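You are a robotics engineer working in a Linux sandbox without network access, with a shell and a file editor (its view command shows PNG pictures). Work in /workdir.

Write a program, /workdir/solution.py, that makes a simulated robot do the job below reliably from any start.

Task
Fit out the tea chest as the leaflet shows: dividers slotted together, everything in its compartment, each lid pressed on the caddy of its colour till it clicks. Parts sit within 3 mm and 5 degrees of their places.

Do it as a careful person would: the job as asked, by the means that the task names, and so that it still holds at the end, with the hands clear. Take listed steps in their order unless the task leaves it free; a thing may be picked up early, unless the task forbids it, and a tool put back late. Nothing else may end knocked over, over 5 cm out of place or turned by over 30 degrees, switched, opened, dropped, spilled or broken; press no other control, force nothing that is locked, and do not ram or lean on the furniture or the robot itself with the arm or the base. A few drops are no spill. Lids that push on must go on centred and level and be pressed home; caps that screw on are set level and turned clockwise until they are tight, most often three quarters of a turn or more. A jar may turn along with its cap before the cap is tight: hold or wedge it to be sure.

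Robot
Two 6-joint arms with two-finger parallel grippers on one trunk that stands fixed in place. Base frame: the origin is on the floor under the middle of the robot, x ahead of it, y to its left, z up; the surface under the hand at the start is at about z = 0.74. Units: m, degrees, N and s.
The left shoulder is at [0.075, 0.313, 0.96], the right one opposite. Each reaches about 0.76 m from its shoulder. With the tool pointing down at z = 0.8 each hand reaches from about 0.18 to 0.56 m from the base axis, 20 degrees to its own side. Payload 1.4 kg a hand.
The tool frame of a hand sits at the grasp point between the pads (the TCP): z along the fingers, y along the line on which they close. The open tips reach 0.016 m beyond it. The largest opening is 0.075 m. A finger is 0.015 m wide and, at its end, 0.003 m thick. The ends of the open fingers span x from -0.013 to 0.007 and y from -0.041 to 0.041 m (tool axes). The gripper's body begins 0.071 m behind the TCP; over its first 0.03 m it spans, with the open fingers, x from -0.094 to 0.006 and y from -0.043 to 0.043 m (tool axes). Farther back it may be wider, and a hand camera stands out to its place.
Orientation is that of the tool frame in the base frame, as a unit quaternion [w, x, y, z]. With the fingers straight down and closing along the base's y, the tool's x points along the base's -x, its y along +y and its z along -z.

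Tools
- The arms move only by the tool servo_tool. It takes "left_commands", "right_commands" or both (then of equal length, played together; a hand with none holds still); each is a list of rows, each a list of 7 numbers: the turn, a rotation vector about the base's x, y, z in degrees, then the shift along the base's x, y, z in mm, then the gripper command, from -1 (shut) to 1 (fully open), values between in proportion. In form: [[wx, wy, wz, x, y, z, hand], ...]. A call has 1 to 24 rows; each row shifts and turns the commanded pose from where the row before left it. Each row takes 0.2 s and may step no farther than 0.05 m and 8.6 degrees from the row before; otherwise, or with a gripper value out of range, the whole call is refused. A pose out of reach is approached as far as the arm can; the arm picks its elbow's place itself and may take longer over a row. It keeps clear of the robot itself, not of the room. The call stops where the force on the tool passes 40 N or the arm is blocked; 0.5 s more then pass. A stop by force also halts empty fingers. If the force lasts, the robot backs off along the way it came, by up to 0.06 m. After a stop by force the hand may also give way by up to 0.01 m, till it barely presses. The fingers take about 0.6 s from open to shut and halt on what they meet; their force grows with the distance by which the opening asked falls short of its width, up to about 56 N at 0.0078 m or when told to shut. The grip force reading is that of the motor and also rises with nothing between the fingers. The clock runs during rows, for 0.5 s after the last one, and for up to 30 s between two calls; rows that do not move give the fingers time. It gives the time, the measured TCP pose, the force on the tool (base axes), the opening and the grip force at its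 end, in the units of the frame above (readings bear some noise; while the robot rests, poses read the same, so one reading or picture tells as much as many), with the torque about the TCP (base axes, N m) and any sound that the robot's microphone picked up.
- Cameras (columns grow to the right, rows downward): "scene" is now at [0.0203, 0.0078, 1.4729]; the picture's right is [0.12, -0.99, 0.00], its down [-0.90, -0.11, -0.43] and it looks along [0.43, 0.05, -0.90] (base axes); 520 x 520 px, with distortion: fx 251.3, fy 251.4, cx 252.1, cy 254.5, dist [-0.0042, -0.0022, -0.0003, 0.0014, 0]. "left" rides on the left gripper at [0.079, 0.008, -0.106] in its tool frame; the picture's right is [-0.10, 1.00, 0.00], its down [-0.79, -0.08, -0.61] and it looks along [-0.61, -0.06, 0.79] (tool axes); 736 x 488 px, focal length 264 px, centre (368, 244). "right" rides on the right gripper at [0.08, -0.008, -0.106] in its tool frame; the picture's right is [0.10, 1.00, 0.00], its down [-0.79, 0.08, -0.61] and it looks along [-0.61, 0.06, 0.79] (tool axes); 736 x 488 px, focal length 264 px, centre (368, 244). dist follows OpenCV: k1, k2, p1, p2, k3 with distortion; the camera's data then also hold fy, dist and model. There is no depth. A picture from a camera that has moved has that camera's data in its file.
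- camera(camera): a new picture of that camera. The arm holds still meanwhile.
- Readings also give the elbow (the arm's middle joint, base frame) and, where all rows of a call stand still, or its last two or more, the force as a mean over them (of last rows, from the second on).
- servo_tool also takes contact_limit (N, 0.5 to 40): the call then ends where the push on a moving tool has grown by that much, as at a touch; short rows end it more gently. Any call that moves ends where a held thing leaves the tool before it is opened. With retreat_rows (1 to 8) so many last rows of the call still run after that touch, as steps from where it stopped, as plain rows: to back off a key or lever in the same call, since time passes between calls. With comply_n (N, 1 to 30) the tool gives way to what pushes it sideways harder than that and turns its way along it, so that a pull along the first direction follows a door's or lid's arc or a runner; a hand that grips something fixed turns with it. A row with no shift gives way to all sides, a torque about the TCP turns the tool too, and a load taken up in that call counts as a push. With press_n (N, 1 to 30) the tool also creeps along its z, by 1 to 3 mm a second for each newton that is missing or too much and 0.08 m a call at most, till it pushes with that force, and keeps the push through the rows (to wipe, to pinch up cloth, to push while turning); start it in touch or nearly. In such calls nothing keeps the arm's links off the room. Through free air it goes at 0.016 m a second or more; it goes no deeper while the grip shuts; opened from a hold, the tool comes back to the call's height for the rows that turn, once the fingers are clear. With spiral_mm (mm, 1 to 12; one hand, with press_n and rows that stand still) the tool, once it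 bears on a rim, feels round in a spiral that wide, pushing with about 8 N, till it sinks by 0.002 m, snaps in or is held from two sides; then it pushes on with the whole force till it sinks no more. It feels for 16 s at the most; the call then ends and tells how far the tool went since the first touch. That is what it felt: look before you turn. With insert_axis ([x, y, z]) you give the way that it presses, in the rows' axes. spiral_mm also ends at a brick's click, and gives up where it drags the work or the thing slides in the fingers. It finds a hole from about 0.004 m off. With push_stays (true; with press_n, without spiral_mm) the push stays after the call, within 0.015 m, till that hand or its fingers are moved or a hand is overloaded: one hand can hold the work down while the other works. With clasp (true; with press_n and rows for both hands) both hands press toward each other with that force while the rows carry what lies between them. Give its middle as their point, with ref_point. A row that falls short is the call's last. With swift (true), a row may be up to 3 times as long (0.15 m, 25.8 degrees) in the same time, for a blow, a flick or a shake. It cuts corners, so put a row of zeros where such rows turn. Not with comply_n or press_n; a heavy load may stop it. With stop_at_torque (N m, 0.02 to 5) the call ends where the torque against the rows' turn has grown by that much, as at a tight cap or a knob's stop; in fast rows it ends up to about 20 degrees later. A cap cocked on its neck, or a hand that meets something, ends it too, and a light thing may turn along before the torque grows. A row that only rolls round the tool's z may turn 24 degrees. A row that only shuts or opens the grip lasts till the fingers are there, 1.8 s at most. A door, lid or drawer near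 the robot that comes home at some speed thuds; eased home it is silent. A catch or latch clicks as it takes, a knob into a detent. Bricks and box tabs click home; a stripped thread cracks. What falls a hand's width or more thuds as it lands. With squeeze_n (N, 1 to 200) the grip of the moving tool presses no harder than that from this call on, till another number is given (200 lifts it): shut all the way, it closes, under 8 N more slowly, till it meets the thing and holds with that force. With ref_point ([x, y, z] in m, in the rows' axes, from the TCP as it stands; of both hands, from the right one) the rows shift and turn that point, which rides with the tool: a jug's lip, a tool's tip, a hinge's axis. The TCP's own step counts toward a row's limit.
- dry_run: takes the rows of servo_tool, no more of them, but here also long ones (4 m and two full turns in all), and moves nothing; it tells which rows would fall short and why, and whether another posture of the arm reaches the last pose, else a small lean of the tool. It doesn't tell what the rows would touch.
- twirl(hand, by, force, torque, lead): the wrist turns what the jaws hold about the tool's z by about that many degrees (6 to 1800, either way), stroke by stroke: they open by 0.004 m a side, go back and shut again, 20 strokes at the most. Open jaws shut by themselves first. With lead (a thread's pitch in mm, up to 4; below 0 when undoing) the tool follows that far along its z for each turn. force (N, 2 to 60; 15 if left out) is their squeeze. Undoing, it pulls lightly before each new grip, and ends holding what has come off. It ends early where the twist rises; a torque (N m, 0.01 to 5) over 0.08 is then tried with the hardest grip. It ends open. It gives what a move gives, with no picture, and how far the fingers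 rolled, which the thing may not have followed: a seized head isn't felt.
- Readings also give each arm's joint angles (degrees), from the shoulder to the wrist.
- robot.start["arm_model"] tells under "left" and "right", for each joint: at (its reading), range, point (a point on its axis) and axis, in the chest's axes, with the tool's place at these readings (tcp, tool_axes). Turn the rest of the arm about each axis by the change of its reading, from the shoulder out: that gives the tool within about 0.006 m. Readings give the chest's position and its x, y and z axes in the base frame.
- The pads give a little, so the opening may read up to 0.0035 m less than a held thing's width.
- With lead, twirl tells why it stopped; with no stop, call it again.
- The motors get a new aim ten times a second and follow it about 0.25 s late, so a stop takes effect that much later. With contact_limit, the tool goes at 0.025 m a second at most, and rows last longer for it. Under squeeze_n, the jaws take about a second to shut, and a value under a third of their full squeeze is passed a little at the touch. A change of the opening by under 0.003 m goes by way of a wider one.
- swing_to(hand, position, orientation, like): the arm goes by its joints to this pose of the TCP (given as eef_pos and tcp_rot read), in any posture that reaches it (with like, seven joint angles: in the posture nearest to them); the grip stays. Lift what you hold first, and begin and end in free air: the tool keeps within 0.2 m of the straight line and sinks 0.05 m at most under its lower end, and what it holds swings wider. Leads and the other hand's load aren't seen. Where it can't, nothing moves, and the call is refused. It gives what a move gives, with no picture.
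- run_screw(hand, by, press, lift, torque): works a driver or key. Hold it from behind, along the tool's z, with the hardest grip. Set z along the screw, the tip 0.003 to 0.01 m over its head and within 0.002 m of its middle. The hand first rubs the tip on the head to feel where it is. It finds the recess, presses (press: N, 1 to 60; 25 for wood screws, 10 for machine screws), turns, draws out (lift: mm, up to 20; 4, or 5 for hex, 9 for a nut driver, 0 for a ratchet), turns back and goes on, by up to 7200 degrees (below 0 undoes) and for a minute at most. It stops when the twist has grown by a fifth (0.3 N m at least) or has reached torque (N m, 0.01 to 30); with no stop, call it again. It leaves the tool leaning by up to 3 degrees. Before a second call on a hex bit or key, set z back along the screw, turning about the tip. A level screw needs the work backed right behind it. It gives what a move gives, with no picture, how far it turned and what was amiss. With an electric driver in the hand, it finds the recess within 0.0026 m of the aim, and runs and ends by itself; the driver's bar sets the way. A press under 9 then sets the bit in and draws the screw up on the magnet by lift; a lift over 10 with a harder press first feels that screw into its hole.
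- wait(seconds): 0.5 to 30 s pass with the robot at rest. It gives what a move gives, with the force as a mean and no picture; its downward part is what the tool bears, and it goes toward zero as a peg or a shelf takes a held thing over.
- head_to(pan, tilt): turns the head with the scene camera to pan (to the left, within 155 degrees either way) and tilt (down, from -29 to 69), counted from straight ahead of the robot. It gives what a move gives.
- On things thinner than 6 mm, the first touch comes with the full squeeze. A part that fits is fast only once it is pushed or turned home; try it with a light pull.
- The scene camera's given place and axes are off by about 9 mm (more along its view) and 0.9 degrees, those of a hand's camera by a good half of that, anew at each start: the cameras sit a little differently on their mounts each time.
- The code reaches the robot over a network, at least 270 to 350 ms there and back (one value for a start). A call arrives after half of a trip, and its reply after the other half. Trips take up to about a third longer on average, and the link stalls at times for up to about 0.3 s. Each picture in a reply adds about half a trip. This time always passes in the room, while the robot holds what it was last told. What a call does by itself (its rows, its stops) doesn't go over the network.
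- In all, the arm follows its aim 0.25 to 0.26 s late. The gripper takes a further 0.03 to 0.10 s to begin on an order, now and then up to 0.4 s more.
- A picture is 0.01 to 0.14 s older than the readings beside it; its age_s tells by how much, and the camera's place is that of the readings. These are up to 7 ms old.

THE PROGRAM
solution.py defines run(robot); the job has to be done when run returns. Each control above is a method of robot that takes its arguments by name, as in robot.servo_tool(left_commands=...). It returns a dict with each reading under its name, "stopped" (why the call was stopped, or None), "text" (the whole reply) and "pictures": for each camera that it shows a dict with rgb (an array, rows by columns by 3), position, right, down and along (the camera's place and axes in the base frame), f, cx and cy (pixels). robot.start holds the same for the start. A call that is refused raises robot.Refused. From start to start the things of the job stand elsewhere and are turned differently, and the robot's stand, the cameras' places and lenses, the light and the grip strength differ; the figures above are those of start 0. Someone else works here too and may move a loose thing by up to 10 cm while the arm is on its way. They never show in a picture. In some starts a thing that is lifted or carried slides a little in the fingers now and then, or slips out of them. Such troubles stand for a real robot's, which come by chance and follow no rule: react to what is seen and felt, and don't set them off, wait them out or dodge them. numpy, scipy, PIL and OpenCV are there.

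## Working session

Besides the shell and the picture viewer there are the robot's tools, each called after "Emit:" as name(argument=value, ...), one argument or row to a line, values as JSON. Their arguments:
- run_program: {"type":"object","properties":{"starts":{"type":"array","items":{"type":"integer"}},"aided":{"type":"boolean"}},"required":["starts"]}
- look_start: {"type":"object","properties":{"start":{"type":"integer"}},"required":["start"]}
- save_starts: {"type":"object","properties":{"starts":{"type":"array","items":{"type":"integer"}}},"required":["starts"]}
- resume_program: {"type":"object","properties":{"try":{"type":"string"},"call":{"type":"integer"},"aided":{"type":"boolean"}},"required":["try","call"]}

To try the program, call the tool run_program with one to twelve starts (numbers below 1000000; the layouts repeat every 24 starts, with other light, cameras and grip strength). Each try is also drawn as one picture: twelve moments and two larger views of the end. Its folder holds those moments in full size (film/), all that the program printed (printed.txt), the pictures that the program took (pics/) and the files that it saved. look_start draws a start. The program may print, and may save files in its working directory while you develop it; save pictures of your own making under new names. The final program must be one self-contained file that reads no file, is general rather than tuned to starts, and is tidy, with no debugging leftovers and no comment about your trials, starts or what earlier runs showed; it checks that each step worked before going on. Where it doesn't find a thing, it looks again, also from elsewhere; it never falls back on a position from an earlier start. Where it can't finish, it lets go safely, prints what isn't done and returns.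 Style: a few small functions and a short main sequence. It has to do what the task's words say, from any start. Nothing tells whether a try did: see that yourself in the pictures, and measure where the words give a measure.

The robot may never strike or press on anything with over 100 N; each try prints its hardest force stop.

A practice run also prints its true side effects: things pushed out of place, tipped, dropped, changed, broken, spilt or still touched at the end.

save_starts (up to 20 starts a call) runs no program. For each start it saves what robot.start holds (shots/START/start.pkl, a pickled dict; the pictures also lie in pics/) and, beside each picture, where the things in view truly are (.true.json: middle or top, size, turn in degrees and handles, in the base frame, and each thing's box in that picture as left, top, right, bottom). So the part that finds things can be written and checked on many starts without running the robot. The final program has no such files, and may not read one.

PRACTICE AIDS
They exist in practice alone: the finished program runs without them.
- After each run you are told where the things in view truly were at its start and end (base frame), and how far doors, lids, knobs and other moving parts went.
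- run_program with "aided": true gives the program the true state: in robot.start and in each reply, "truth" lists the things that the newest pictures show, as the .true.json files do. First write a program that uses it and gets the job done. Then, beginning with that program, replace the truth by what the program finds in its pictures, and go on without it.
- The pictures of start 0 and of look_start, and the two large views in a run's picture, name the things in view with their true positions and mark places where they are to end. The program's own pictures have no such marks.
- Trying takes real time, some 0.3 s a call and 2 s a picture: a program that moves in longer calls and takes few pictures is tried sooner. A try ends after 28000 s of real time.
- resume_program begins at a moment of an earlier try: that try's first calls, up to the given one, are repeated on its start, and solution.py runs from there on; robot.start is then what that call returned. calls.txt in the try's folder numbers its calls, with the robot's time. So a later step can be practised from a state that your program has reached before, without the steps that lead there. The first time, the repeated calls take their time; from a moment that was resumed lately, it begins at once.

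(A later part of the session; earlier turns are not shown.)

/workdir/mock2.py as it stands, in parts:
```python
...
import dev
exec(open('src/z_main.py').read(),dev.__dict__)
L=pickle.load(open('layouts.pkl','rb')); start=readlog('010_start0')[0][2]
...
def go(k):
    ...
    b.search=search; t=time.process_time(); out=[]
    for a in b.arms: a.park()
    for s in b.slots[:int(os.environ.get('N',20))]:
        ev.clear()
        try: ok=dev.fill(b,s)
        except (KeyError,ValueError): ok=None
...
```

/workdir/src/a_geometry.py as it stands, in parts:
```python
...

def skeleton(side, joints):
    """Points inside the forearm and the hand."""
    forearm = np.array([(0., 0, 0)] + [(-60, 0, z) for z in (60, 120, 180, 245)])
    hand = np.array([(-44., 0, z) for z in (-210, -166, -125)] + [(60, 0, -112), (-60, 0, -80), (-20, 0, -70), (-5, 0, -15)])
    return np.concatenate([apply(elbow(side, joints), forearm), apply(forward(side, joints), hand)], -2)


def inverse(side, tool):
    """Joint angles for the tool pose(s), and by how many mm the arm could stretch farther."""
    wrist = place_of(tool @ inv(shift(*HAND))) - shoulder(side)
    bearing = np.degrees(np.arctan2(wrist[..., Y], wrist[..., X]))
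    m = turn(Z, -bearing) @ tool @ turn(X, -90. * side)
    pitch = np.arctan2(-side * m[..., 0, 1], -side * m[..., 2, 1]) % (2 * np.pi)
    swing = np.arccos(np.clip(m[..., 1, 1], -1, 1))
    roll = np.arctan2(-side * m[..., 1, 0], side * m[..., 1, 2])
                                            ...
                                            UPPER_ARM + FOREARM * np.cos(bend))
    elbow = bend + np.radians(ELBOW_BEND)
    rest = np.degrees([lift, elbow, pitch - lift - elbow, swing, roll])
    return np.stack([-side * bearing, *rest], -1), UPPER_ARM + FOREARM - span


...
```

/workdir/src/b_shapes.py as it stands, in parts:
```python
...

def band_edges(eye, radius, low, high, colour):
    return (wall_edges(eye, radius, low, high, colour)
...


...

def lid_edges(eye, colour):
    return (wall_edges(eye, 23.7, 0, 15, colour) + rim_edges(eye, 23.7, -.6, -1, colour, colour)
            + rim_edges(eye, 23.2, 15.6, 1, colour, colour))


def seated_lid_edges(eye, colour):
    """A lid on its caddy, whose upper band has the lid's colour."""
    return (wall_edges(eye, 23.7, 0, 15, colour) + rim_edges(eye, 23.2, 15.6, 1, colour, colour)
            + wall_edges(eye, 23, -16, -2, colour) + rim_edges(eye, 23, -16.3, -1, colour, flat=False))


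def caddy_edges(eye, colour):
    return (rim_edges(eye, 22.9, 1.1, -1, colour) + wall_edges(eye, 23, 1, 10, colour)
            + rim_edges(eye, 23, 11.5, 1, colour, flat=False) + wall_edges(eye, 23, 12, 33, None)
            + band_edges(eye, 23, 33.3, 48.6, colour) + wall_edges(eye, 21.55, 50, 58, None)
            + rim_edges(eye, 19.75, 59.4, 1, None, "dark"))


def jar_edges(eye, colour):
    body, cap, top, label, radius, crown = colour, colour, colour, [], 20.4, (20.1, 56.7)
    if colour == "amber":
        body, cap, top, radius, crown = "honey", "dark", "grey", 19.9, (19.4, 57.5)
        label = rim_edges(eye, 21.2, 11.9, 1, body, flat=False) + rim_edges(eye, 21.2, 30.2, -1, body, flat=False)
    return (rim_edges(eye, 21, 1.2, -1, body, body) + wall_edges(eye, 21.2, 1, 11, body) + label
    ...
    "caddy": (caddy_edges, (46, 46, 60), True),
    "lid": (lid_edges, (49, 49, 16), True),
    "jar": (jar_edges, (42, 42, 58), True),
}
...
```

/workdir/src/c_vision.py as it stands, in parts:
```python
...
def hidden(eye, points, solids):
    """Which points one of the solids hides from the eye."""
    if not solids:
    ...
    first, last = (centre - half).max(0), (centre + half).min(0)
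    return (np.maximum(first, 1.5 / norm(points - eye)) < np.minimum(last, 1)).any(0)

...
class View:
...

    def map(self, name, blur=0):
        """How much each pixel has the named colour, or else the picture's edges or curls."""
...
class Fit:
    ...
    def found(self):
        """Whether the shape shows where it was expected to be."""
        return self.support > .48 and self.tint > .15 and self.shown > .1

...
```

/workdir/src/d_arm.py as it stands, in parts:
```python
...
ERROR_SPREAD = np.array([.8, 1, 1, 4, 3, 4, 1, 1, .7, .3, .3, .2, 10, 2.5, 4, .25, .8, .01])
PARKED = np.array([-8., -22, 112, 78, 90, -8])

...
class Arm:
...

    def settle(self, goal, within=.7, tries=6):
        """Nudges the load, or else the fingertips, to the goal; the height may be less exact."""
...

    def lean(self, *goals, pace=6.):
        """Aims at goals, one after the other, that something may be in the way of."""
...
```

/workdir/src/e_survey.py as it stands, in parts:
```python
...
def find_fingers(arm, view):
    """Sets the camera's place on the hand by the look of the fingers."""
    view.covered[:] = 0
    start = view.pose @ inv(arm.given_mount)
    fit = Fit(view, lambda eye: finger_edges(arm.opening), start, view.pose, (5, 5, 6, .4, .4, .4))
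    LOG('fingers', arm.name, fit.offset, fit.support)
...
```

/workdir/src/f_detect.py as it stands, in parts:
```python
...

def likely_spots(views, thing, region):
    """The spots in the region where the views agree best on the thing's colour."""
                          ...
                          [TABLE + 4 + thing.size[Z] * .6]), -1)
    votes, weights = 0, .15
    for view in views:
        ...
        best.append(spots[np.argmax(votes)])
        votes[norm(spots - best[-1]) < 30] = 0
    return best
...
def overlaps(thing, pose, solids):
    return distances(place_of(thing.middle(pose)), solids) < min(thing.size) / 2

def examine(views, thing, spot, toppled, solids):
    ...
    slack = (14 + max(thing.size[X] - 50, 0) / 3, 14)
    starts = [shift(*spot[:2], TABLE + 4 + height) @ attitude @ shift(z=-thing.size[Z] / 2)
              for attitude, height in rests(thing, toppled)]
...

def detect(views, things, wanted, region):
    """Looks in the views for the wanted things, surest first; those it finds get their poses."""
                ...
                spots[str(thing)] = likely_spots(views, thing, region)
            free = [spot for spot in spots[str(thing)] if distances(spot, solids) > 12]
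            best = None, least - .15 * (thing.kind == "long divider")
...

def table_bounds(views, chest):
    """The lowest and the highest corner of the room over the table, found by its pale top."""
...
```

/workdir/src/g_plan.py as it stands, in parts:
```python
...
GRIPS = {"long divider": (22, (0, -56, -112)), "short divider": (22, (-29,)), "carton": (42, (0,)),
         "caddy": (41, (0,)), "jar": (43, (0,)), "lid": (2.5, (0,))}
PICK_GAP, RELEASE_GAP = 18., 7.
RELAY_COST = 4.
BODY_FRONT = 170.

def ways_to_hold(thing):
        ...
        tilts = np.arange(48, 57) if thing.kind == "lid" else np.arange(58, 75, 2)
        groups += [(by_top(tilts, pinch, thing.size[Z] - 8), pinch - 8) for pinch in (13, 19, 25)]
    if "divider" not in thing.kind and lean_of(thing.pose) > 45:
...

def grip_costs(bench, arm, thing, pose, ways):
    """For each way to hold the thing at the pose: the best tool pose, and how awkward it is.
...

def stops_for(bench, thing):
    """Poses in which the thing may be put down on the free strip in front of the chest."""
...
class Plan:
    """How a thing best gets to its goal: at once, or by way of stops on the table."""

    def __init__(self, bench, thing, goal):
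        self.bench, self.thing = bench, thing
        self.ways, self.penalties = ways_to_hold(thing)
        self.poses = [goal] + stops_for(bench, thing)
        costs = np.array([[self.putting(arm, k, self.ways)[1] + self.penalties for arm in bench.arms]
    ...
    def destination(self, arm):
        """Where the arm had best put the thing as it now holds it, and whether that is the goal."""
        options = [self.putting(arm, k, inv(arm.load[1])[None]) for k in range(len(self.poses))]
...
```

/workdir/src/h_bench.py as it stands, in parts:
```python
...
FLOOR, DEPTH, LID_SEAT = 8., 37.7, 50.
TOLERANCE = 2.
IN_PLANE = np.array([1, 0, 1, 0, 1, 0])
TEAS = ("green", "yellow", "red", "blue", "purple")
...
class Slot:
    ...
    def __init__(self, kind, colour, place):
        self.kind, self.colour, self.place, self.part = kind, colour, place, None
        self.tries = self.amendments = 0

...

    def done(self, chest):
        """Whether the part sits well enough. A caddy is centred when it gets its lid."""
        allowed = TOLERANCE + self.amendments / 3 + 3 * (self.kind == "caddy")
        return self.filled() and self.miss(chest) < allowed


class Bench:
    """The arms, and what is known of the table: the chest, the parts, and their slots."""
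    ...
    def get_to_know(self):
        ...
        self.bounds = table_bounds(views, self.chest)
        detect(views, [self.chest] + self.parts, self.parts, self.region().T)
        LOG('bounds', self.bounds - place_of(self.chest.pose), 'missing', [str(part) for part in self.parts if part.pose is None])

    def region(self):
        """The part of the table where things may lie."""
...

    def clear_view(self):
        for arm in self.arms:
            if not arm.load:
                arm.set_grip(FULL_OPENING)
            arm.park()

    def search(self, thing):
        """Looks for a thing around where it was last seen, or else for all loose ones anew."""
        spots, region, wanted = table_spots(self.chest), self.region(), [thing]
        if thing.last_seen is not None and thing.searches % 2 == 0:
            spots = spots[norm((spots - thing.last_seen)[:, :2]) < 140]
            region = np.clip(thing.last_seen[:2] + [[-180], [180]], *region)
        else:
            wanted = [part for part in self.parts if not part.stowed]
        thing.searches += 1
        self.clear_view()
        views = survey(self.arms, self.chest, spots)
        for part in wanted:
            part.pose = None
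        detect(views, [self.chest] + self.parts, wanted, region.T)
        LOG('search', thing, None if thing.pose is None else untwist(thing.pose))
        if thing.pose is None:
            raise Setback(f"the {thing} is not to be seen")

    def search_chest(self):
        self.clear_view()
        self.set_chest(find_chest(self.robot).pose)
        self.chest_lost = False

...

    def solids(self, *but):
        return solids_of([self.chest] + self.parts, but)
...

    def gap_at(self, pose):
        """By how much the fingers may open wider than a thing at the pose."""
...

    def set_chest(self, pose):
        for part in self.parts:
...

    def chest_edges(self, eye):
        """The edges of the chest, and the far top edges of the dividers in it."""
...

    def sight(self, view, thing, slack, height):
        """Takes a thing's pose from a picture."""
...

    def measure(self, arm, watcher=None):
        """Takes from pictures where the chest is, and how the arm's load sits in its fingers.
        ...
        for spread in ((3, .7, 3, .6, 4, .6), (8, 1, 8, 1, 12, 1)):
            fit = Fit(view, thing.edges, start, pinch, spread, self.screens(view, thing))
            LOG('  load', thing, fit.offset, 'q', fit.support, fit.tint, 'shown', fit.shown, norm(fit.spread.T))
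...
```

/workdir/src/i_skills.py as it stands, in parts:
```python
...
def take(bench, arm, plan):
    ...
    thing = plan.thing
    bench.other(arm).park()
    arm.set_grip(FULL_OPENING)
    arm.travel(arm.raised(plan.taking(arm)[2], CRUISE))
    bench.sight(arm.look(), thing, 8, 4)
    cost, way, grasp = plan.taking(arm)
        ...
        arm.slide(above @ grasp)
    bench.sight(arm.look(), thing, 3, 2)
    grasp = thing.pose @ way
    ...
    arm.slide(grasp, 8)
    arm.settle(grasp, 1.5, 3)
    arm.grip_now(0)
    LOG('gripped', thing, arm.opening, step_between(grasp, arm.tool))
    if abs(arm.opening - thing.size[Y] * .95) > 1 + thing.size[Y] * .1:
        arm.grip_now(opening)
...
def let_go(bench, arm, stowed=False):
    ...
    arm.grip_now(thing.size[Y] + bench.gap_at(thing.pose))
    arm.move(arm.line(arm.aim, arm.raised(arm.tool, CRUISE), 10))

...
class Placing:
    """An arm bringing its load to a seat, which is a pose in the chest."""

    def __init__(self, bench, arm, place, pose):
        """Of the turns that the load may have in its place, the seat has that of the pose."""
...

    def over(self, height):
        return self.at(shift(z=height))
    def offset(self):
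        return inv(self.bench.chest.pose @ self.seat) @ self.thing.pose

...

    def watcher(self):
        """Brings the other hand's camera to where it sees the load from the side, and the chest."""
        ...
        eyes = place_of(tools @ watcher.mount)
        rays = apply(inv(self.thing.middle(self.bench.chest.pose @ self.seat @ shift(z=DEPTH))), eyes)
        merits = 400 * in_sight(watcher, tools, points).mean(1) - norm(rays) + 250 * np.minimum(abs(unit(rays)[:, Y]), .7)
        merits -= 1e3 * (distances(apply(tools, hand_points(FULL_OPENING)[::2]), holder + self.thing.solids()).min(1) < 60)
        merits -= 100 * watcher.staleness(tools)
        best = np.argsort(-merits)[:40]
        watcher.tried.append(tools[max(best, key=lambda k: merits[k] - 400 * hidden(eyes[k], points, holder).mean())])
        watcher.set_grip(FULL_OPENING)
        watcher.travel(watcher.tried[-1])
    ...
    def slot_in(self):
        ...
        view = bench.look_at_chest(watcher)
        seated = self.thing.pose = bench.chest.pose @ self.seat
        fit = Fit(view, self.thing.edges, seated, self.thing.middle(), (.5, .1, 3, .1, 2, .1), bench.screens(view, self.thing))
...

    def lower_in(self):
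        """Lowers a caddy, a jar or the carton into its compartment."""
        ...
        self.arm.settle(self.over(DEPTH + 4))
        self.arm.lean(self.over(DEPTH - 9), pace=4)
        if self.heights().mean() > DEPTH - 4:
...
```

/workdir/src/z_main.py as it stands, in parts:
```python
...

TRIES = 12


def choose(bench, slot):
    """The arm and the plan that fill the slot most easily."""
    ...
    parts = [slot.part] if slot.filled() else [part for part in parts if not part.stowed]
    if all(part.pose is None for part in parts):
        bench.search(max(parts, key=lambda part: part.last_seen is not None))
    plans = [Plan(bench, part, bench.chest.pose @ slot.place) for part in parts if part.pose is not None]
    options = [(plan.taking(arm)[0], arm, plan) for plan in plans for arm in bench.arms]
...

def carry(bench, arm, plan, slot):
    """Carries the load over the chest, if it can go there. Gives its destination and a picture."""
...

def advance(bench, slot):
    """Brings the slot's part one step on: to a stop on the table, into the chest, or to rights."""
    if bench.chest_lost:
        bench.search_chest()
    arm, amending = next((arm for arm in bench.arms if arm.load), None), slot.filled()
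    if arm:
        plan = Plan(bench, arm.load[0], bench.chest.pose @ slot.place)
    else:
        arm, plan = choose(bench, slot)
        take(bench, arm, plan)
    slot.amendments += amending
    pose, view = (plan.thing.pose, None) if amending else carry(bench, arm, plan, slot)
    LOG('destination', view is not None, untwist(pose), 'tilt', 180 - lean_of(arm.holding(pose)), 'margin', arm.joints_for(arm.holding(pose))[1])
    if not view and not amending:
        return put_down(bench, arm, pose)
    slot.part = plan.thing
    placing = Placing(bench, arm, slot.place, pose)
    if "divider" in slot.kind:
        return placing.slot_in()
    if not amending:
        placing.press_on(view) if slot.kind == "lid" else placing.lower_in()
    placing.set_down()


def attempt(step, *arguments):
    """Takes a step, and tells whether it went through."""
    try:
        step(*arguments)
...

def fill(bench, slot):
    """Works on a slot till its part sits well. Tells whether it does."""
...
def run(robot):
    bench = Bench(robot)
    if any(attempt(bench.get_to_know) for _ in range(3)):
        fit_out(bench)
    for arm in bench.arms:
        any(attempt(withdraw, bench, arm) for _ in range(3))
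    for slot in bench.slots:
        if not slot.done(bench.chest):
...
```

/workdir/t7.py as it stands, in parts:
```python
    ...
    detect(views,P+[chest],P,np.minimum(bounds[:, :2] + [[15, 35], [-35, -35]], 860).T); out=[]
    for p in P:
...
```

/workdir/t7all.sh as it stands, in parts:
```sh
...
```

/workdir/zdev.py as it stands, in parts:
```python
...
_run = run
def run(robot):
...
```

```bash
cd /workdir && cp -r src old/src_013b && cat > /tmp/e1.py <<'EOF'
from ed import sub
sub('src/a_geometry.py',
 ('def skeleton(', 'def inverse('), '''def skeleton(side, joints):
    """Points inside the forearm and the hand."""
    forearm = np.array([(0., 0, 0)] + [(-60, 0, z) for z in (60, 120, 180, 245)])
    hand = np.array([(-44., 0, -210), (-44, 0, -166), (-44, 0, -125), (60, 0, -112),
                     (-60, 0, -80), (-20, 0, -70), (-5, 0, -15)])
    return np.concatenate([apply(elbow(side, joints), forearm), apply(forward(side, joints), hand)], -2)


def arm_gap(side, joints, other_joints):
    """How near an arm comes to the other one, in each of its postures."""
    return norm(skeleton(side, joints)[..., None, :] - skeleton(-side, other_joints)).min((-1, -2))


''',
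 '''    elbow = bend + np.radians(ELBOW_BEND)
    rest = np.degrees([lift, elbow, pitch - lift - elbow, swing, roll])''',
 '''    bend += np.radians(ELBOW_BEND)
    rest = np.degrees([lift, bend, pitch - lift - bend, swing, roll])''')

sub('src/b_shapes.py',
 ('def band_edges(', 'def chest_edges('), '',
 ('def lid_edges(', 'def jar_edges('), '''def lid_edges(eye, colour):
    return (wall_edges(eye, 23.75, 0, 15, colour) + rim_edges(eye, 23.7, -.6, -1, colour, colour)
            + rim_edges(eye, 23.15, 15.3, 1, colour, colour))


def tin_edges(eye, colour):
    """A caddy's body, with the label round its waist."""
    return (rim_edges(eye, 22.9, 1.2, -1, colour) + wall_edges(eye, 23, 1, 10, colour)
            + rim_edges(eye, 23, 11.65, 1, colour, flat=False) + wall_edges(eye, 23, 12, 33, None)
            + rim_edges(eye, 23, 33.45, -1, colour, flat=False) + wall_edges(eye, 23, 34, 48, colour))


def caddy_edges(eye, colour):
    return (tin_edges(eye, colour) + rim_edges(eye, 23, 48.8, 1, colour, flat=False)
            + wall_edges(eye, 21.5, 50, 58, None) + rim_edges(eye, 19.65, 59.5, 1, None, "dark"))


def closed_caddy_edges(eye, colour):
    return (tin_edges(eye, colour) + wall_edges(eye, 23.75, 50, 65, colour)
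            + rim_edges(eye, 23.15, 65.3, 1, colour, colour))


''',
 '[], 20.4, (20.1, 56.7)', '[], 20.35, (19.85, 57.1)',
 '19.9, (19.4, 57.5)', '20, (19.35, 57.4)',
 '''    "lid": (lid_edges, (49, 49, 16), True),
''', '''    "lid": (lid_edges, (48, 48, 16), True),
    "closed caddy": (closed_caddy_edges, (48, 48, 66), True),
''')

sub('src/c_vision.py',
 '"""Which points one of the solids hides from the eye."""', '"""Which points one of the solids hides from the eye; one that holds the eye does not."""',
 'return (np.maximum(first, 1.5 / norm(points - eye)) < np.minimum(last, 1)).any(0)',
 'return ((np.maximum(first, 1.5 / norm(points - eye)) < last) & (last < 1)).any(0)',
 'return self.support > .48 and self.tint > .15 and self.shown > .1',
 'return self.shown > .1 and self.support > np.interp(self.tint, (.05, .2, .6), (.7, .48, .4))',
 '''    def map(self, name, blur=0):''', '''    def uncovered(self):
        view = copy.copy(self)
        view.covered = np.zeros_like(self.covered)
        return view

    def map(self, name, blur=0):''')

sub('src/d_arm.py',
 'PARKED = np.array([-8., -22, 112, 78, 90, -8])', 'PARKED = np.array([-25., -22, 112, 78, 90, -25])',
 ('    def settle(', '    def lean('), '''    def rise(self):
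        """Draws the hand straight up, clear of all that stands on the table."""
        if self.bottom(self.tool) < CRUISE - 10:
            self.move(self.line(self.aim, self.raised(self.tool, CRUISE), 10))

    def settle(self, goal, within=.7, tries=6):
        """Nudges the load, or else the fingertips, to the goal; the height may be less exact."""
        points = self.load[0].corners(self.load[1]) if self.load else np.array([[0, 0, 16.]])
        lead = self.joints.copy()
        for _ in range(tries):
            miss = apply(goal, points) - apply(self.tool, points)
            if (np.maximum(norm(miss[:, :2]), abs(miss[:, Z]) - 1.3) < within + norm(points) / 200).all():
                break
            aim = self.drawn_in(shift(z=-np.clip(miss[:, Z].mean(), -.7, .7)) @ goal)
            nudge = .8 * (self.joints_for(aim)[0] - self.joints)
            lead += nudge
            self.send([self.command + nudge])
            held_up = norm(jacobian(self.side, self.joints)[:3] @ (lead - self.joints)) > 14
            if held_up:
                self.send([self.command + self.joints - lead])
            self.drift = np.clip(self.command - self.joints, -FRICTION, FRICTION)
            self.rebase()
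            LOG('    nudge', step_between(goal, self.tool))
            if held_up:
                raise Setback(f"something holds the {self.name} hand up")

''')

sub('src/e_survey.py',
 '''    view.covered[:] = 0
    start = view.pose @ inv(arm.given_mount)
    fit = Fit(view, lambda''', '''    start = view.pose @ inv(arm.given_mount)
    fit = Fit(view.uncovered(), lambda''')

sub('src/f_detect.py',
 ('def likely_spots(', '    votes, weights = 0'), '''def likely_spots(views, thing, floors):
    """The spots over the floors where the views agree best on the thing's colour."""
    spots = floors + [0, 0, thing.size[Z] * .6]
''',
 'votes[norm(spots - best[-1]) < 30] = 0', 'votes[norm((spots - best[-1]) * [1, 1, 2]) < 30] = 0',
 'return distances(place_of(thing.middle(pose)), solids) < min(thing.size) / 2',
 'return distances(place_of(thing.middle(pose)), solids) < min(thing.size) / 2 * (thing.kind != "lid")',
 'starts = [shift(*spot[:2], TABLE + 4 + height) @', 'starts = [shift(*spot) @ shift(z=height - thing.size[Z] * .6) @',
 'def detect(views, things, wanted, region):', 'def detect(views, things, wanted, floors):',
 'likely_spots(views, thing, region)', 'likely_spots(views, thing, floors)',
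 'if distances(spot, solids) > 12]', 'if distances(spot, solids) > thing.size[Z] / 5]',
 'def table_bounds(', '''def table_floor(bounds):
    """Points on the table where a thing may lie, on a mat or not."""
    low, high = np.minimum(bounds[:, :2] + [[15, 35], [-35, -35]], 860)
    return np.transpose(grid(np.linspace(low[X], high[X], 115), np.linspace(low[Y], high[Y], 210), [TABLE + MAT / 2]))


def chest_floors(chest):
    """Points on the chest and on the parts in it, where a dropped thing may come to lie."""
    return apply(chest.pose, np.transpose(grid(np.arange(-60, 61, 5), np.arange(-145, 146, 5), (46, 65))))


def table_bounds(''')

sub('src/g_plan.py',
 '"caddy": (41, (0,)), "jar": (43, (0,)), "lid": (2.5, (0,))}', '"caddy": (41, (0,)), "closed caddy": (51, (0,)), "jar": (43, (0,)), "lid": (2.5, (0,))}',
 'for pinch in (13, 19, 25)]', 'for pinch in (13, 19, 25, 31)]',
 ('def grip_costs(', 'def stops_for('), '''def tool_costs(bench, arm, thing, pose, tools, leeway=0):
    """How awkward each tool pose is for holding the thing at the pose.

    The cost is endless where the arm does not reach or the hand would touch something.
    """
    points = hand_points(thing.size[Y] + bench.gap_at(pose))
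    allowance = 5 * ramp(points[:, Z], -15, -70) - leeway
    low, high = (BODY_FRONT, bench.bounds[0, Y] - 150, min(thing.bottom(pose), TABLE + 10)), bench.bounds[1]
    costs = np.full(tools.shape[:-2], np.inf)
    joints, margins = arm.joints_for(tools)
    usable = (margins > -leeway) & (apply(tools, points[::5])[..., Z].min(-1) > low[Z] - leeway)
    usable[usable] = arm_gap(arm.side, joints[usable], PARKED) > ARM_GAP - 5 * leeway
    if usable.any():
        points = apply(tools[usable], points)
        near = [solid for solid in bench.solids(thing) if distances(place_of(pose), [solid]) < 200]
        x, y, z = np.moveaxis(points, -1, 0)
        room = np.minimum.reduce([high[X] - x, x - low[X], high[Y] - y, y - low[Y], 3 * (z - low[Z])])
        room[z < CRUISE] = np.minimum(room[z < CRUISE], distances(points[z < CRUISE], near))
        room = (room - allowance).min(-1)
        costs[usable] = (np.where(room > 0, 8 * np.exp(-room / 2.5), np.inf) + 8 * np.exp(-margins[usable] / 5)
                         + ((180 - lean_of(tools[usable])) / 40) ** 2 + abs(joints[usable][:, 5]) / 300
                         + 1.5 * arm.staleness(tools[usable]))
    return costs


def grip_costs(bench, arm, thing, pose, ways):
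    """For each way to hold the thing at the pose: the best tool pose, and its cost."""
    tools = spun(thing, pose) @ ways[:, None]
    costs = tool_costs(bench, arm, thing, pose, tools)
    return tools[np.arange(len(ways)), costs.argmin(1)], costs.min(1)


''',
 'BODY_FRONT = 170.', 'BODY_FRONT, ARM_GAP = 170., 180.')

sub('src/h_bench.py',
 'TOLERANCE = 2.\n', '',
 '        self.tries = self.amendments = 0', '        self.tolerance = 2.',
 ('    def done(', 'class Bench'), '''    def done(self, chest):
        """Whether the part sits well enough. A caddy is centred when it gets its lid."""
        return self.filled() and self.miss(chest) < min(self.tolerance, 3) + 3 * (self.kind == "caddy")


''',
 'self.parts, self.region().T)', 'self.parts, table_floor(self.bounds))',
 ('    def region(self):', '    def clear_view'), '',
 ('    def clear_view(self):', '    def search_chest'), '''    def clear_view(self):
        for arm in self.arms:
            arm.rise()
            if not arm.load:
                arm.set_grip(FULL_OPENING)
            arm.park()

    def search(self, thing):
        """Looks for a thing around where it was last seen, or else for all loose ones anew."""
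        spots, floors, wanted = table_spots(self.chest), table_floor(self.bounds), [thing]
        if thing.searches > 1 or thing.last_seen is not None and self.over_chest(thing.last_seen):
            floors = np.vstack([floors, chest_floors(self.chest)])
        if thing.last_seen is not None and thing.searches % 2 == 0:
            spots = spots[norm((spots - thing.last_seen)[:, :2]) < 140]
            floors = floors[norm((floors - thing.last_seen)[:, :2]) < 220]
        else:
            wanted = [part for part in self.parts if not part.stowed]
        thing.searches += 1
        self.clear_view()
        views = survey(self.arms, self.chest, spots)
        for part in wanted:
            part.pose = None
        detect(views, [self.chest] + self.parts, wanted, floors)
        LOG('search', thing, None if thing.pose is None else untwist(thing.pose))
        if thing.pose is None:
            raise Setback(f"the {thing} is not to be seen")

''',
 '''    def solids(self, *but):''', '''    def ready(self, slot):
        """Whether the earlier steps that the slot builds on are done."""
        return all(other.filled() for other in self.slots[:self.slots.index(slot)]
                   if "divider" in other.kind or slot.kind == "lid" and other.colour == slot.colour)

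    def join(self, slot, arm):
        """Notes that the lid in the arm's fingers and its caddy are one thing from now on."""
        lid, caddy, lower = slot.part, self.part("caddy", slot.colour), shift(z=-LID_SEAT)
        closed = Thing("closed caddy", slot.colour, lid.pose @ lower)
        closed.taken_at, arm.load = closed.pose, (closed, arm.load[1] @ lower)
        slot.kind, slot.place, slot.part = closed.kind, slot.place @ lower, closed
        self.parts = [part for part in self.parts if part not in (lid, caddy)] + [closed]
        self.slots = [other for other in self.slots if other.part is not caddy]

    def solids(self, *but):''',
 ('    def gap_at(', '    def set_chest('), '''    def over_chest(self, point):
        return (abs(apply(inv(self.chest.pose), point))[:2] < self.chest.size[:2] / 2).all()

    def gap_at(self, pose):
        """By how much the fingers may open wider than a thing at the pose."""
        return RELEASE_GAP if self.over_chest(place_of(pose)) else PICK_GAP

''',
 ('    def sight(self', '    def measure('), '''    def standing(self, view, part):
        """Fits a part that stands on the chest's floor."""
        seat = inv(self.chest.pose) @ part.pose
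        start = self.chest.pose @ shift(*seat[:2, 3], FLOOR) @ turn(Z, heading_of(seat))
        fit = Fit(view, part.edges, start, start, (2.5, 2.5, .3, .1, .1, 3), self.screens(view, part))
        LOG('  standing', part, untwist(inv(self.chest.pose) @ fit.pose), 'q', fit.support, fit.tint, 'shown', fit.shown)
        SHOW(view, fit, str(part))
        return fit

    def check(self, view, part):
        """Takes from a picture where a part stands in the chest. Tells whether it shows."""
        fit = self.standing(view, part)
        if fit.found():
            part.pose = fit.pose
        TRUTH('stowed', self, part)
        return fit.found()

    def review(self):
        """Looks from several sides at where the parts stand in the chest."""
        sightings = {part: [] for part in self.parts if part.stowed and part not in self.dividers()}
        self.clear_view()
        for view in survey(self.arms, self.chest, self.chest.corners()):
            self.set_chest(self.chest_in(view))
            for part, seen in sightings.items():
                fit = self.standing(view, part)
                if fit.found():
                    seen.append((untwist(inv(part.pose) @ fit.pose), (fit.shown * fit.support) ** 2))
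        for part, seen in sightings.items():
            if seen:
                offsets, weights = zip(*seen)
                part.pose = part.pose @ twist(np.average(offsets, 0, weights))
                TRUTH('review', self, part)
            else:
                part.lose("is not in its compartment")

    def sight(self, arm, thing, slack, height):
        """Takes a thing's pose from a new picture."""
        view = self.look_at_chest(arm) if self.over_chest(place_of(thing.pose)) else arm.look()
        if thing.stowed:
            self.check(view, thing)
            return
        fit = refit(view, thing, thing.pose, slack, self.screens(view, thing), height)
        LOG('  sight', thing, step_between(thing.pose, fit.pose), 'q', fit.support, fit.tint, 'shown', fit.shown, norm(fit.spread.T))
        SHOW(view, fit, str(thing))
        if not fit.found():
            raise thing.lose("is not where it was")
        thing.pose = fit.pose

''',
 '''            fit = Fit(view, thing.edges, start, pinch, spread, self.screens(view, thing))''',
 '''            fit = Fit(view.uncovered(), thing.edges, start, pinch, spread,
                      self.screens(view, thing) + hand_solids(arm.tool, arm.opening))''')

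sub('src/i_skills.py',
 '''    bench.other(arm).park()
''', '',
 'bench.sight(arm.look(), thing, 8, 4)', 'bench.sight(arm, thing, 8, 4)',
 'bench.sight(arm.look(), thing, 3, 2)', 'bench.sight(arm, thing, 3, 2)',
 '''    arm.settle(grasp, 1.5, 3)
''', '''    arm.settle(grasp, 1.5, 3)
    if norm(place_of(grasp) - place_of(arm.tool)) > 6:
        raise Setback(f"the fingers do not get round the {thing}")
''',
 '''    arm.move(arm.line(arm.aim, arm.raised(arm.tool, CRUISE), 10))''', '''    arm.rise()''',
 ('    def __init__(self, bench, arm, place, pose):', '    def over('), '''    def __init__(self, bench, arm, slot, pose):
        """Of the turns that the load may have in its place, the seat has that of the pose."""
        self.bench, self.arm, self.slot, slot.part = bench, arm, slot, arm.load[0]
        heading = heading_of(inv(bench.chest.pose @ slot.place) @ pose)
        self.heading = heading if slot.part.round else 90 * round(heading / 90)

    @property
    def thing(self):
        return self.slot.part

    @property
    def seat(self):
        return self.bench.chest.pose @ self.slot.place @ turn(Z, self.heading)

    def at(self, offset):
        """The tool pose at which the load is off its seat by the offset."""
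        return self.arm.holding(self.seat @ offset)

''',
 '"""An arm bringing its load to a seat, which is a pose in the chest."""', '"""An arm bringing its load to its seat in the chest."""',
 'return inv(self.bench.chest.pose @ self.seat) @ self.thing.pose', 'return inv(self.seat) @ self.thing.pose',
 '''    def watcher(self):''', '''    def approach(self):
        """Carries the load over its seat, and looks at both. Gives the picture."""
        self.arm.travel(self.arm.raised(self.over(0), CRUISE))
        view = self.bench.measure(self.arm)
        if np.isinf(tool_costs(self.bench, self.arm, self.thing, self.seat, self.over(0)[None], 1)[0]):
            raise Setback(f"the {self.thing} has shifted in the fingers")
        return view

    def watcher(self):''',
 'self.thing.middle(self.bench.chest.pose @ self.seat @ shift(z=DEPTH))', 'self.thing.middle(self.seat @ shift(z=DEPTH))',
 '''        merits -= 100 * watcher.staleness(tools)
''', '''        merits -= 100 * watcher.staleness(tools)
        for joints in (self.arm.joints, self.arm.joints_for(self.over(0))[0]):
            merits -= 200 * ramp(arm_gap(watcher.side, watcher.joints_for(tools)[0], joints), ARM_GAP + 5, ARM_GAP - 30)
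''',
 ('        seated = self.thing.pose = bench', '    def lower_in('), '''        fit = Fit(view, self.thing.edges, self.seat, self.thing.middle(self.seat), (.5, .1, 3, .1, 2, .1),
                  bench.screens(view, self.thing))
        SHOW(view, fit, 'seated')
        self.thing.pose = fit.pose
        LOG('seated', untwist(self.offset()), self.heights(), fit.quality, fit.shown)
        if not fit.found():
            raise self.thing.lose("is not in its grooves")
        if self.heights().max() > 2.5:
            raise Setback(f"the {self.thing} has not gone home")
        self.thing.pose, self.thing.stowed = self.seat, True

''',
 ('        self.arm.lean(self.over(DEPTH - 9)', None), '''        self.arm.lean(self.over(DEPTH - 14), pace=4)
        if self.heights().mean() > DEPTH - 5:
            raise Setback(f"the {self.thing} has caught on an edge")

    def press_on(self, view):
        """Sets a lid on its caddy, and presses it till it clicks."""
        bench, arm, caddy = self.bench, self.arm, self.bench.part("caddy", self.thing.colour)

        def on_caddy(height):
            return self.at(shift(*place_of(inv(self.seat) @ caddy.pose)[:2], height))

        bench.check(view, caddy)
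        arm.slide(on_caddy(18))
        bench.measure(arm)
        arm.settle(on_caddy(14), .5)
        TRUTH('over', bench, self.thing)
        arm.clicked = False
        with contextlib.suppress(Setback):
            arm.lean(on_caddy(1), pace=2)
            LOG('on caddy', untwist(self.offset()))
            TRUTH('on', bench, self.thing)
            for force in (6, 12, 17, 22):
                if not arm.clicked:
                    arm.press(force)
                    LOG('pressed', untwist(self.offset()))
        if not (arm.clicked and arm.load):
            raise Setback(f"the {self.thing} has not clicked")
        bench.join(self.slot, arm)

    def set_down(self):
        """Centres the load just over its seat, lets it go, and looks where it has come to rest."""
        bench, arm = self.bench, self.arm
        arm.slide(self.over(4), 8)
        with contextlib.suppress(Setback):
            bench.measure(arm)
            arm.settle(self.over(3), .5)
        LOG('release', arm.load and untwist(self.offset()))
        if not arm.load or self.heights().mean() > 8:
            raise Setback(f"the {self.thing} has not come down to its seat")
        let_go(bench, arm, stowed=True)
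        self.thing.pose = self.seat @ shift(*self.offset()[:2, 3])
        if not bench.check(bench.look_at_chest(arm), self.thing):
            bench.review()
''')

sub('src/z_main.py',
 'TRIES = 12\n\n\n', '',
 ('    if all(part.pose is None for part in parts):', '    plans = '), '''    for part in parts:
        if part.pose is None and (part.searches < 2 or all(twin.pose is None for twin in parts)):
            bench.search(part)
''',
 ('def carry(', 'def attempt('), '''def advance(bench, slot):
    """Brings the slot's part one step on: to a stop on the table, into the chest, or to rights."""
    for arm in bench.arms:
        arm.rise()
    if bench.chest_lost:
        bench.search_chest()
    arm, amending = next((arm for arm in bench.arms if arm.load), None), slot.filled()
    arm, plan = (arm, Plan(bench, arm.load[0], slot)) if arm else choose(bench, slot)
    bench.other(arm).park()
    if not arm.load:
        take(bench, arm, plan)
    pose, final = (plan.thing.pose, True) if amending else plan.destination(arm)
    LOG('destination', final, untwist(pose), 'tilt', 180 - lean_of(arm.holding(pose)), 'margin', arm.joints_for(arm.holding(pose))[1])
    if not final:
        return put_down(bench, arm, pose)
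    placing = Placing(bench, arm, slot, pose)
    if amending:
        slot.tolerance += .2
        return placing.set_down()
    view = placing.approach()
    if "divider" in slot.kind:
        return placing.slot_in()
    placing.press_on(view) if slot.kind == "lid" else placing.lower_in()
    placing.set_down()


''',
 'Plan(bench, part, bench.chest.pose @ slot.place)', 'Plan(bench, part, slot)',
 ('def fill(', 'def withdraw('), '''def fill(bench, slot, tries):
    """Works on a slot till its part sits well. Tells whether it does."""
    for arm in bench.arms:
        arm.tried = []
    for _ in range(tries):
        if slot.done(bench.chest) or not bench.ready(slot):
            break
        attempt(advance, bench, slot)
    LOG('DONE' if slot.done(bench.chest) else 'FAILED', slot, _, slot.filled() and slot.miss(bench.chest))
    return slot.done(bench.chest)


''',
 ('def withdraw(', 'def run('), '''def withdraw(bench):
    """Puts back what a hand still holds, and takes the hands away."""
    for arm in sorted(bench.arms, key=lambda arm: arm.load is not None):
        if arm.load:
            put_down(bench, arm, arm.load[0].taken_at)
        arm.rise()
        arm.park()


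def persist(step, *arguments):
    return any(attempt(step, *arguments) for _ in range(3))


def fit_out(bench):
    """Fills the slots in the leaflet's order, looks the whole over, and mends what is amiss."""
    for tries in (10, 4, 4):
        for slot in MODE(bench.slots):
            if not fill(bench, slot, tries) and not persist(withdraw, bench):
                return
        persist(bench.review)
        for slot in bench.slots:
            slot.tolerance = max(slot.tolerance, 2.5)
        if all(slot.done(bench.chest) for slot in bench.slots):
            return


''',
 '''    if any(attempt(bench.get_to_know) for _ in range(3)):
        fit_out(bench)
    for arm in bench.arms:
        any(attempt(withdraw, bench, arm) for _ in range(3))
''', '''    if persist(bench.get_to_know):
        fit_out(bench)
    persist(withdraw, bench)
''')
sub('src/g_plan.py', '''    def __init__(self, bench, thing, goal):''', '''    def __init__(self, bench, thing, slot):''',
 'self.poses = [goal] + stops_for', 'self.poses = [bench.chest.pose @ slot.place] + stops_for',
 'How a thing best gets to its goal', 'How a thing best gets to its slot', 'whether that is the goal', 'whether that is the slot')
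sub('zdev.py', ('def MODE(', None), '''def MODE(slots):
    return slots
_withdraw = withdraw
def withdraw(bench):
    _withdraw(bench)
    for s in bench.slots:
        if s.filled(): LOG('FINAL', s, untwist(inv(bench.chest.pose @ s.place) @ s.part.pose))
''')
sub('t7.py', 'np.minimum(bounds[:, :2] + [[15, 35], [-35, -35]], 860).T', 'table_floor(bounds)')
sub('mock2.py', 'dev.fill(b,s)', 'dev.fill(b,s,10)', "    for a in b.arms: a.park()\n", "    for a in b.arms: a.park()\n    b.ready=lambda s:s.kind!='lid' or any(p.stowed and (p.kind,p.colour)==('caddy',s.colour) for p in b.parts)\n")
EOF
python3 /tmp/e1.py 2>&1 || PYTHONPATH=. python3 /tmp/e1.py; sh mk.sh; grep -n "band_edges\|seated_lid" src/*; cat > /tmp/q.py <<'EOF'
from dev import *
print(skeleton(1,PARKED)); print(place_of(forward(1,PARKED)))
EOF
PYTHONPATH=. python3 /tmp/q.py
```

```text
Traceback (most recent call last):
  File "/tmp/q.py", line 1, in <module>
    from dev import *
  File "/workdir/dev.py", line 7, in <module>
    exec(''.join(open(f).read() for f in sorted(glob.glob('/workdir/src/[a-y]_*.py'))))
    ~~~~^^^^^^^^^^^^^^^^^^^^^^^^^^^^^^^^^^^^^^^^^^^^^^^^^^^^^^^^^^^^^^^^^^^^^^^^^^^^^^^
  File "<string>", line 11, in <module>
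ModuleNotFoundError: No module named 'cv2'
```

```bash
cd /workdir && echo $PYTHONPATH; grep -c "closed caddy" src/*; python3 /tmp/q.py; (timeout 500 python3 mock2.py 0 4 > /tmp/m_a.txt 2>&1 &) ; timeout 500 python3 mock2.py 2 19; sleep 5; cat /tmp/m_a.txt
```

```text
src/a_geometry.py:0
src/b_shapes.py:1
src/c_vision.py:0
src/d_arm.py:0
src/e_survey.py:0
src/f_detect.py:0
src/g_plan.py:1
src/h_bench.py:1
src/i_skills.py:0
src/z_main.py:0
[[ -11.5   266.66 1204.78]
 [  42.87  292.01 1264.78]
 [  97.25  317.37 1264.78]
 [ 151.63  342.73 1264.78]
 [ 210.54  370.2  1264.78]
 [ 216.25  372.86 1235.14]
 [ 224.54  376.73 1192.1 ]
 [ 232.27  380.33 1152.  ]
 [ 132.58  382.34 1119.68]
 [ 256.46  384.15 1110.99]
 [ 219.06  385.36 1093.68]
 [ 214.69  390.32 1037.05]]
[ 212.61  391.68 1021.44]
2 [ 514. -117.] wolo:r29(9@-4)>29(41) wosh:r24(24)>24(66) wosh:r39(13)>39(54) wosh:l29(28)>29(17) wosh:l19(41)>19(24) grca:r71(3)>71(29),l24(66)>24(21) yeca:r19(59)>19(30) reca:r34(8)>34(73) blca:r19(27)>19(45) puca:r44(13)>44(38),r19(56)>19(46) grcl:r24(21)>24(23) pica:l9(32)>9(41),r4(44)>4(26) amja:l4(31)>4(40),r14(54)>14(47) whja:l5(31)>5(24),r19(62)>19(52) whja:l24(38)>24(32) amja:l44(29)>44(42),l19(54)>19(42) calls 252 pics 128 rows 1929 cpu 70
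19 [ 564. -117.] wolo:r29(13@-60)>29(26) wosh:r29(11)>29(73) wosh:r44(4)>44(61) wosh:l39(30)>39(15) wosh:l29(42)>29(21) grca:r34(57)>34(27) yeca:r59(11)>59(39),r29(59)>29(27) reca:r69(13)>69(31),r24(61)>24(24) blca:r24(20)>24(37) puca:r19(48)>19(26) grcl:r34(70)>34(23) yecl:r29(41)>29(25) recl:r24(28)>24(22) blcl:r49(4)>49(52),r24(58)>24(35) pica:l14(29)>14(43),r14(55)>14(34) amja:l34(24)>34(69),r14(59)>14(38) whja:l9(31)>9(43),r9(39)>9(24) whja:l49(13)>49(49),r15(21)>15(10) amja:l49(20)>49(63),l24(44)>24(25) calls 307 pics 150 rows 2332 cpu 75
0 [514.  33.] wolo:l19(63@-2)>19(24) wosh:l24(34)>24(29) wosh:l14(46)>14(30) wosh:l9(54)>9(33) wosh:l4(50)>4(30) grca:r24(30)>24(57),l19(58)>19(44) yeca:r4(33)>4(43),l14(52)>14(20) reca:r29(44)>29(27) blca:r64(18)>64(36),r24(47)>24(34) puca:r19(53)>19(37) grcl:r0(51)>0(41),l14(59)>14(32) pica:l9(34)>9(22) amja:l24(17)>24(20) whja:l19(61)>19(33) whja:l44(31)>44(41),l19(54)>19(49) amja:l54(23)>54(53),l19(42)>19(54) calls 250 pics 128 rows 1839 cpu 74
4 [514. -67.] wolo:l29(51@-60)>29(27) wosh:r39(13)>39(53) wosh:l29(28)>29(13) wosh:l19(40)>19(20) wosh:l14(47)>14(36) grca:r39(21)>39(53),l19(52)>19(23) yeca:r24(62)>24(29) reca:r24(29)>24(47) blca:r19(29)>19(43) puca:r19(28)>19(45) grcl:r54(1)>54(35),l19(50)>19(21) pica:l29(67)>29(29) amja:l29(32)>29(43),r14(41)>14(46) whja:l29(56)>29(13) whja:l24(35)>24(51) amja:l49(28)>49(52),l19(44)>19(48) calls 230 pics 124 rows 1681 cpu 64
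```

```bash
cd /workdir && timeout 570 sh t7all.sh
```

```text
008_start25 31s []
008_start29 58s ['blue lid [-3  4 10] 0/0']
008_start32 42s ['green lid [ 0 -5  9] 0/0', 'yellow lid [-2 -2  5] 13/0']
008_start39 27s []
008_start41 49s []
008_start43 18s []
009_start0 30s []
009_start2 26s []
009_start5 37s []
009_start6 53s []
012_start0 18s []
012_start1 32s ['green lid [ 1 -1 14] 12/14']
012_start13 38s ['amber jar [-81  45   8] 0/0']
012_start2 24s []
012_start22 75s ['amber jar [ 0 10  5] 11/0']
012_start5 44s []
012_start6 44s []
012_start8 40s ['blue lid [-3 -4  4] 5/13', 'white jar [1 2 7] 10/0']
```

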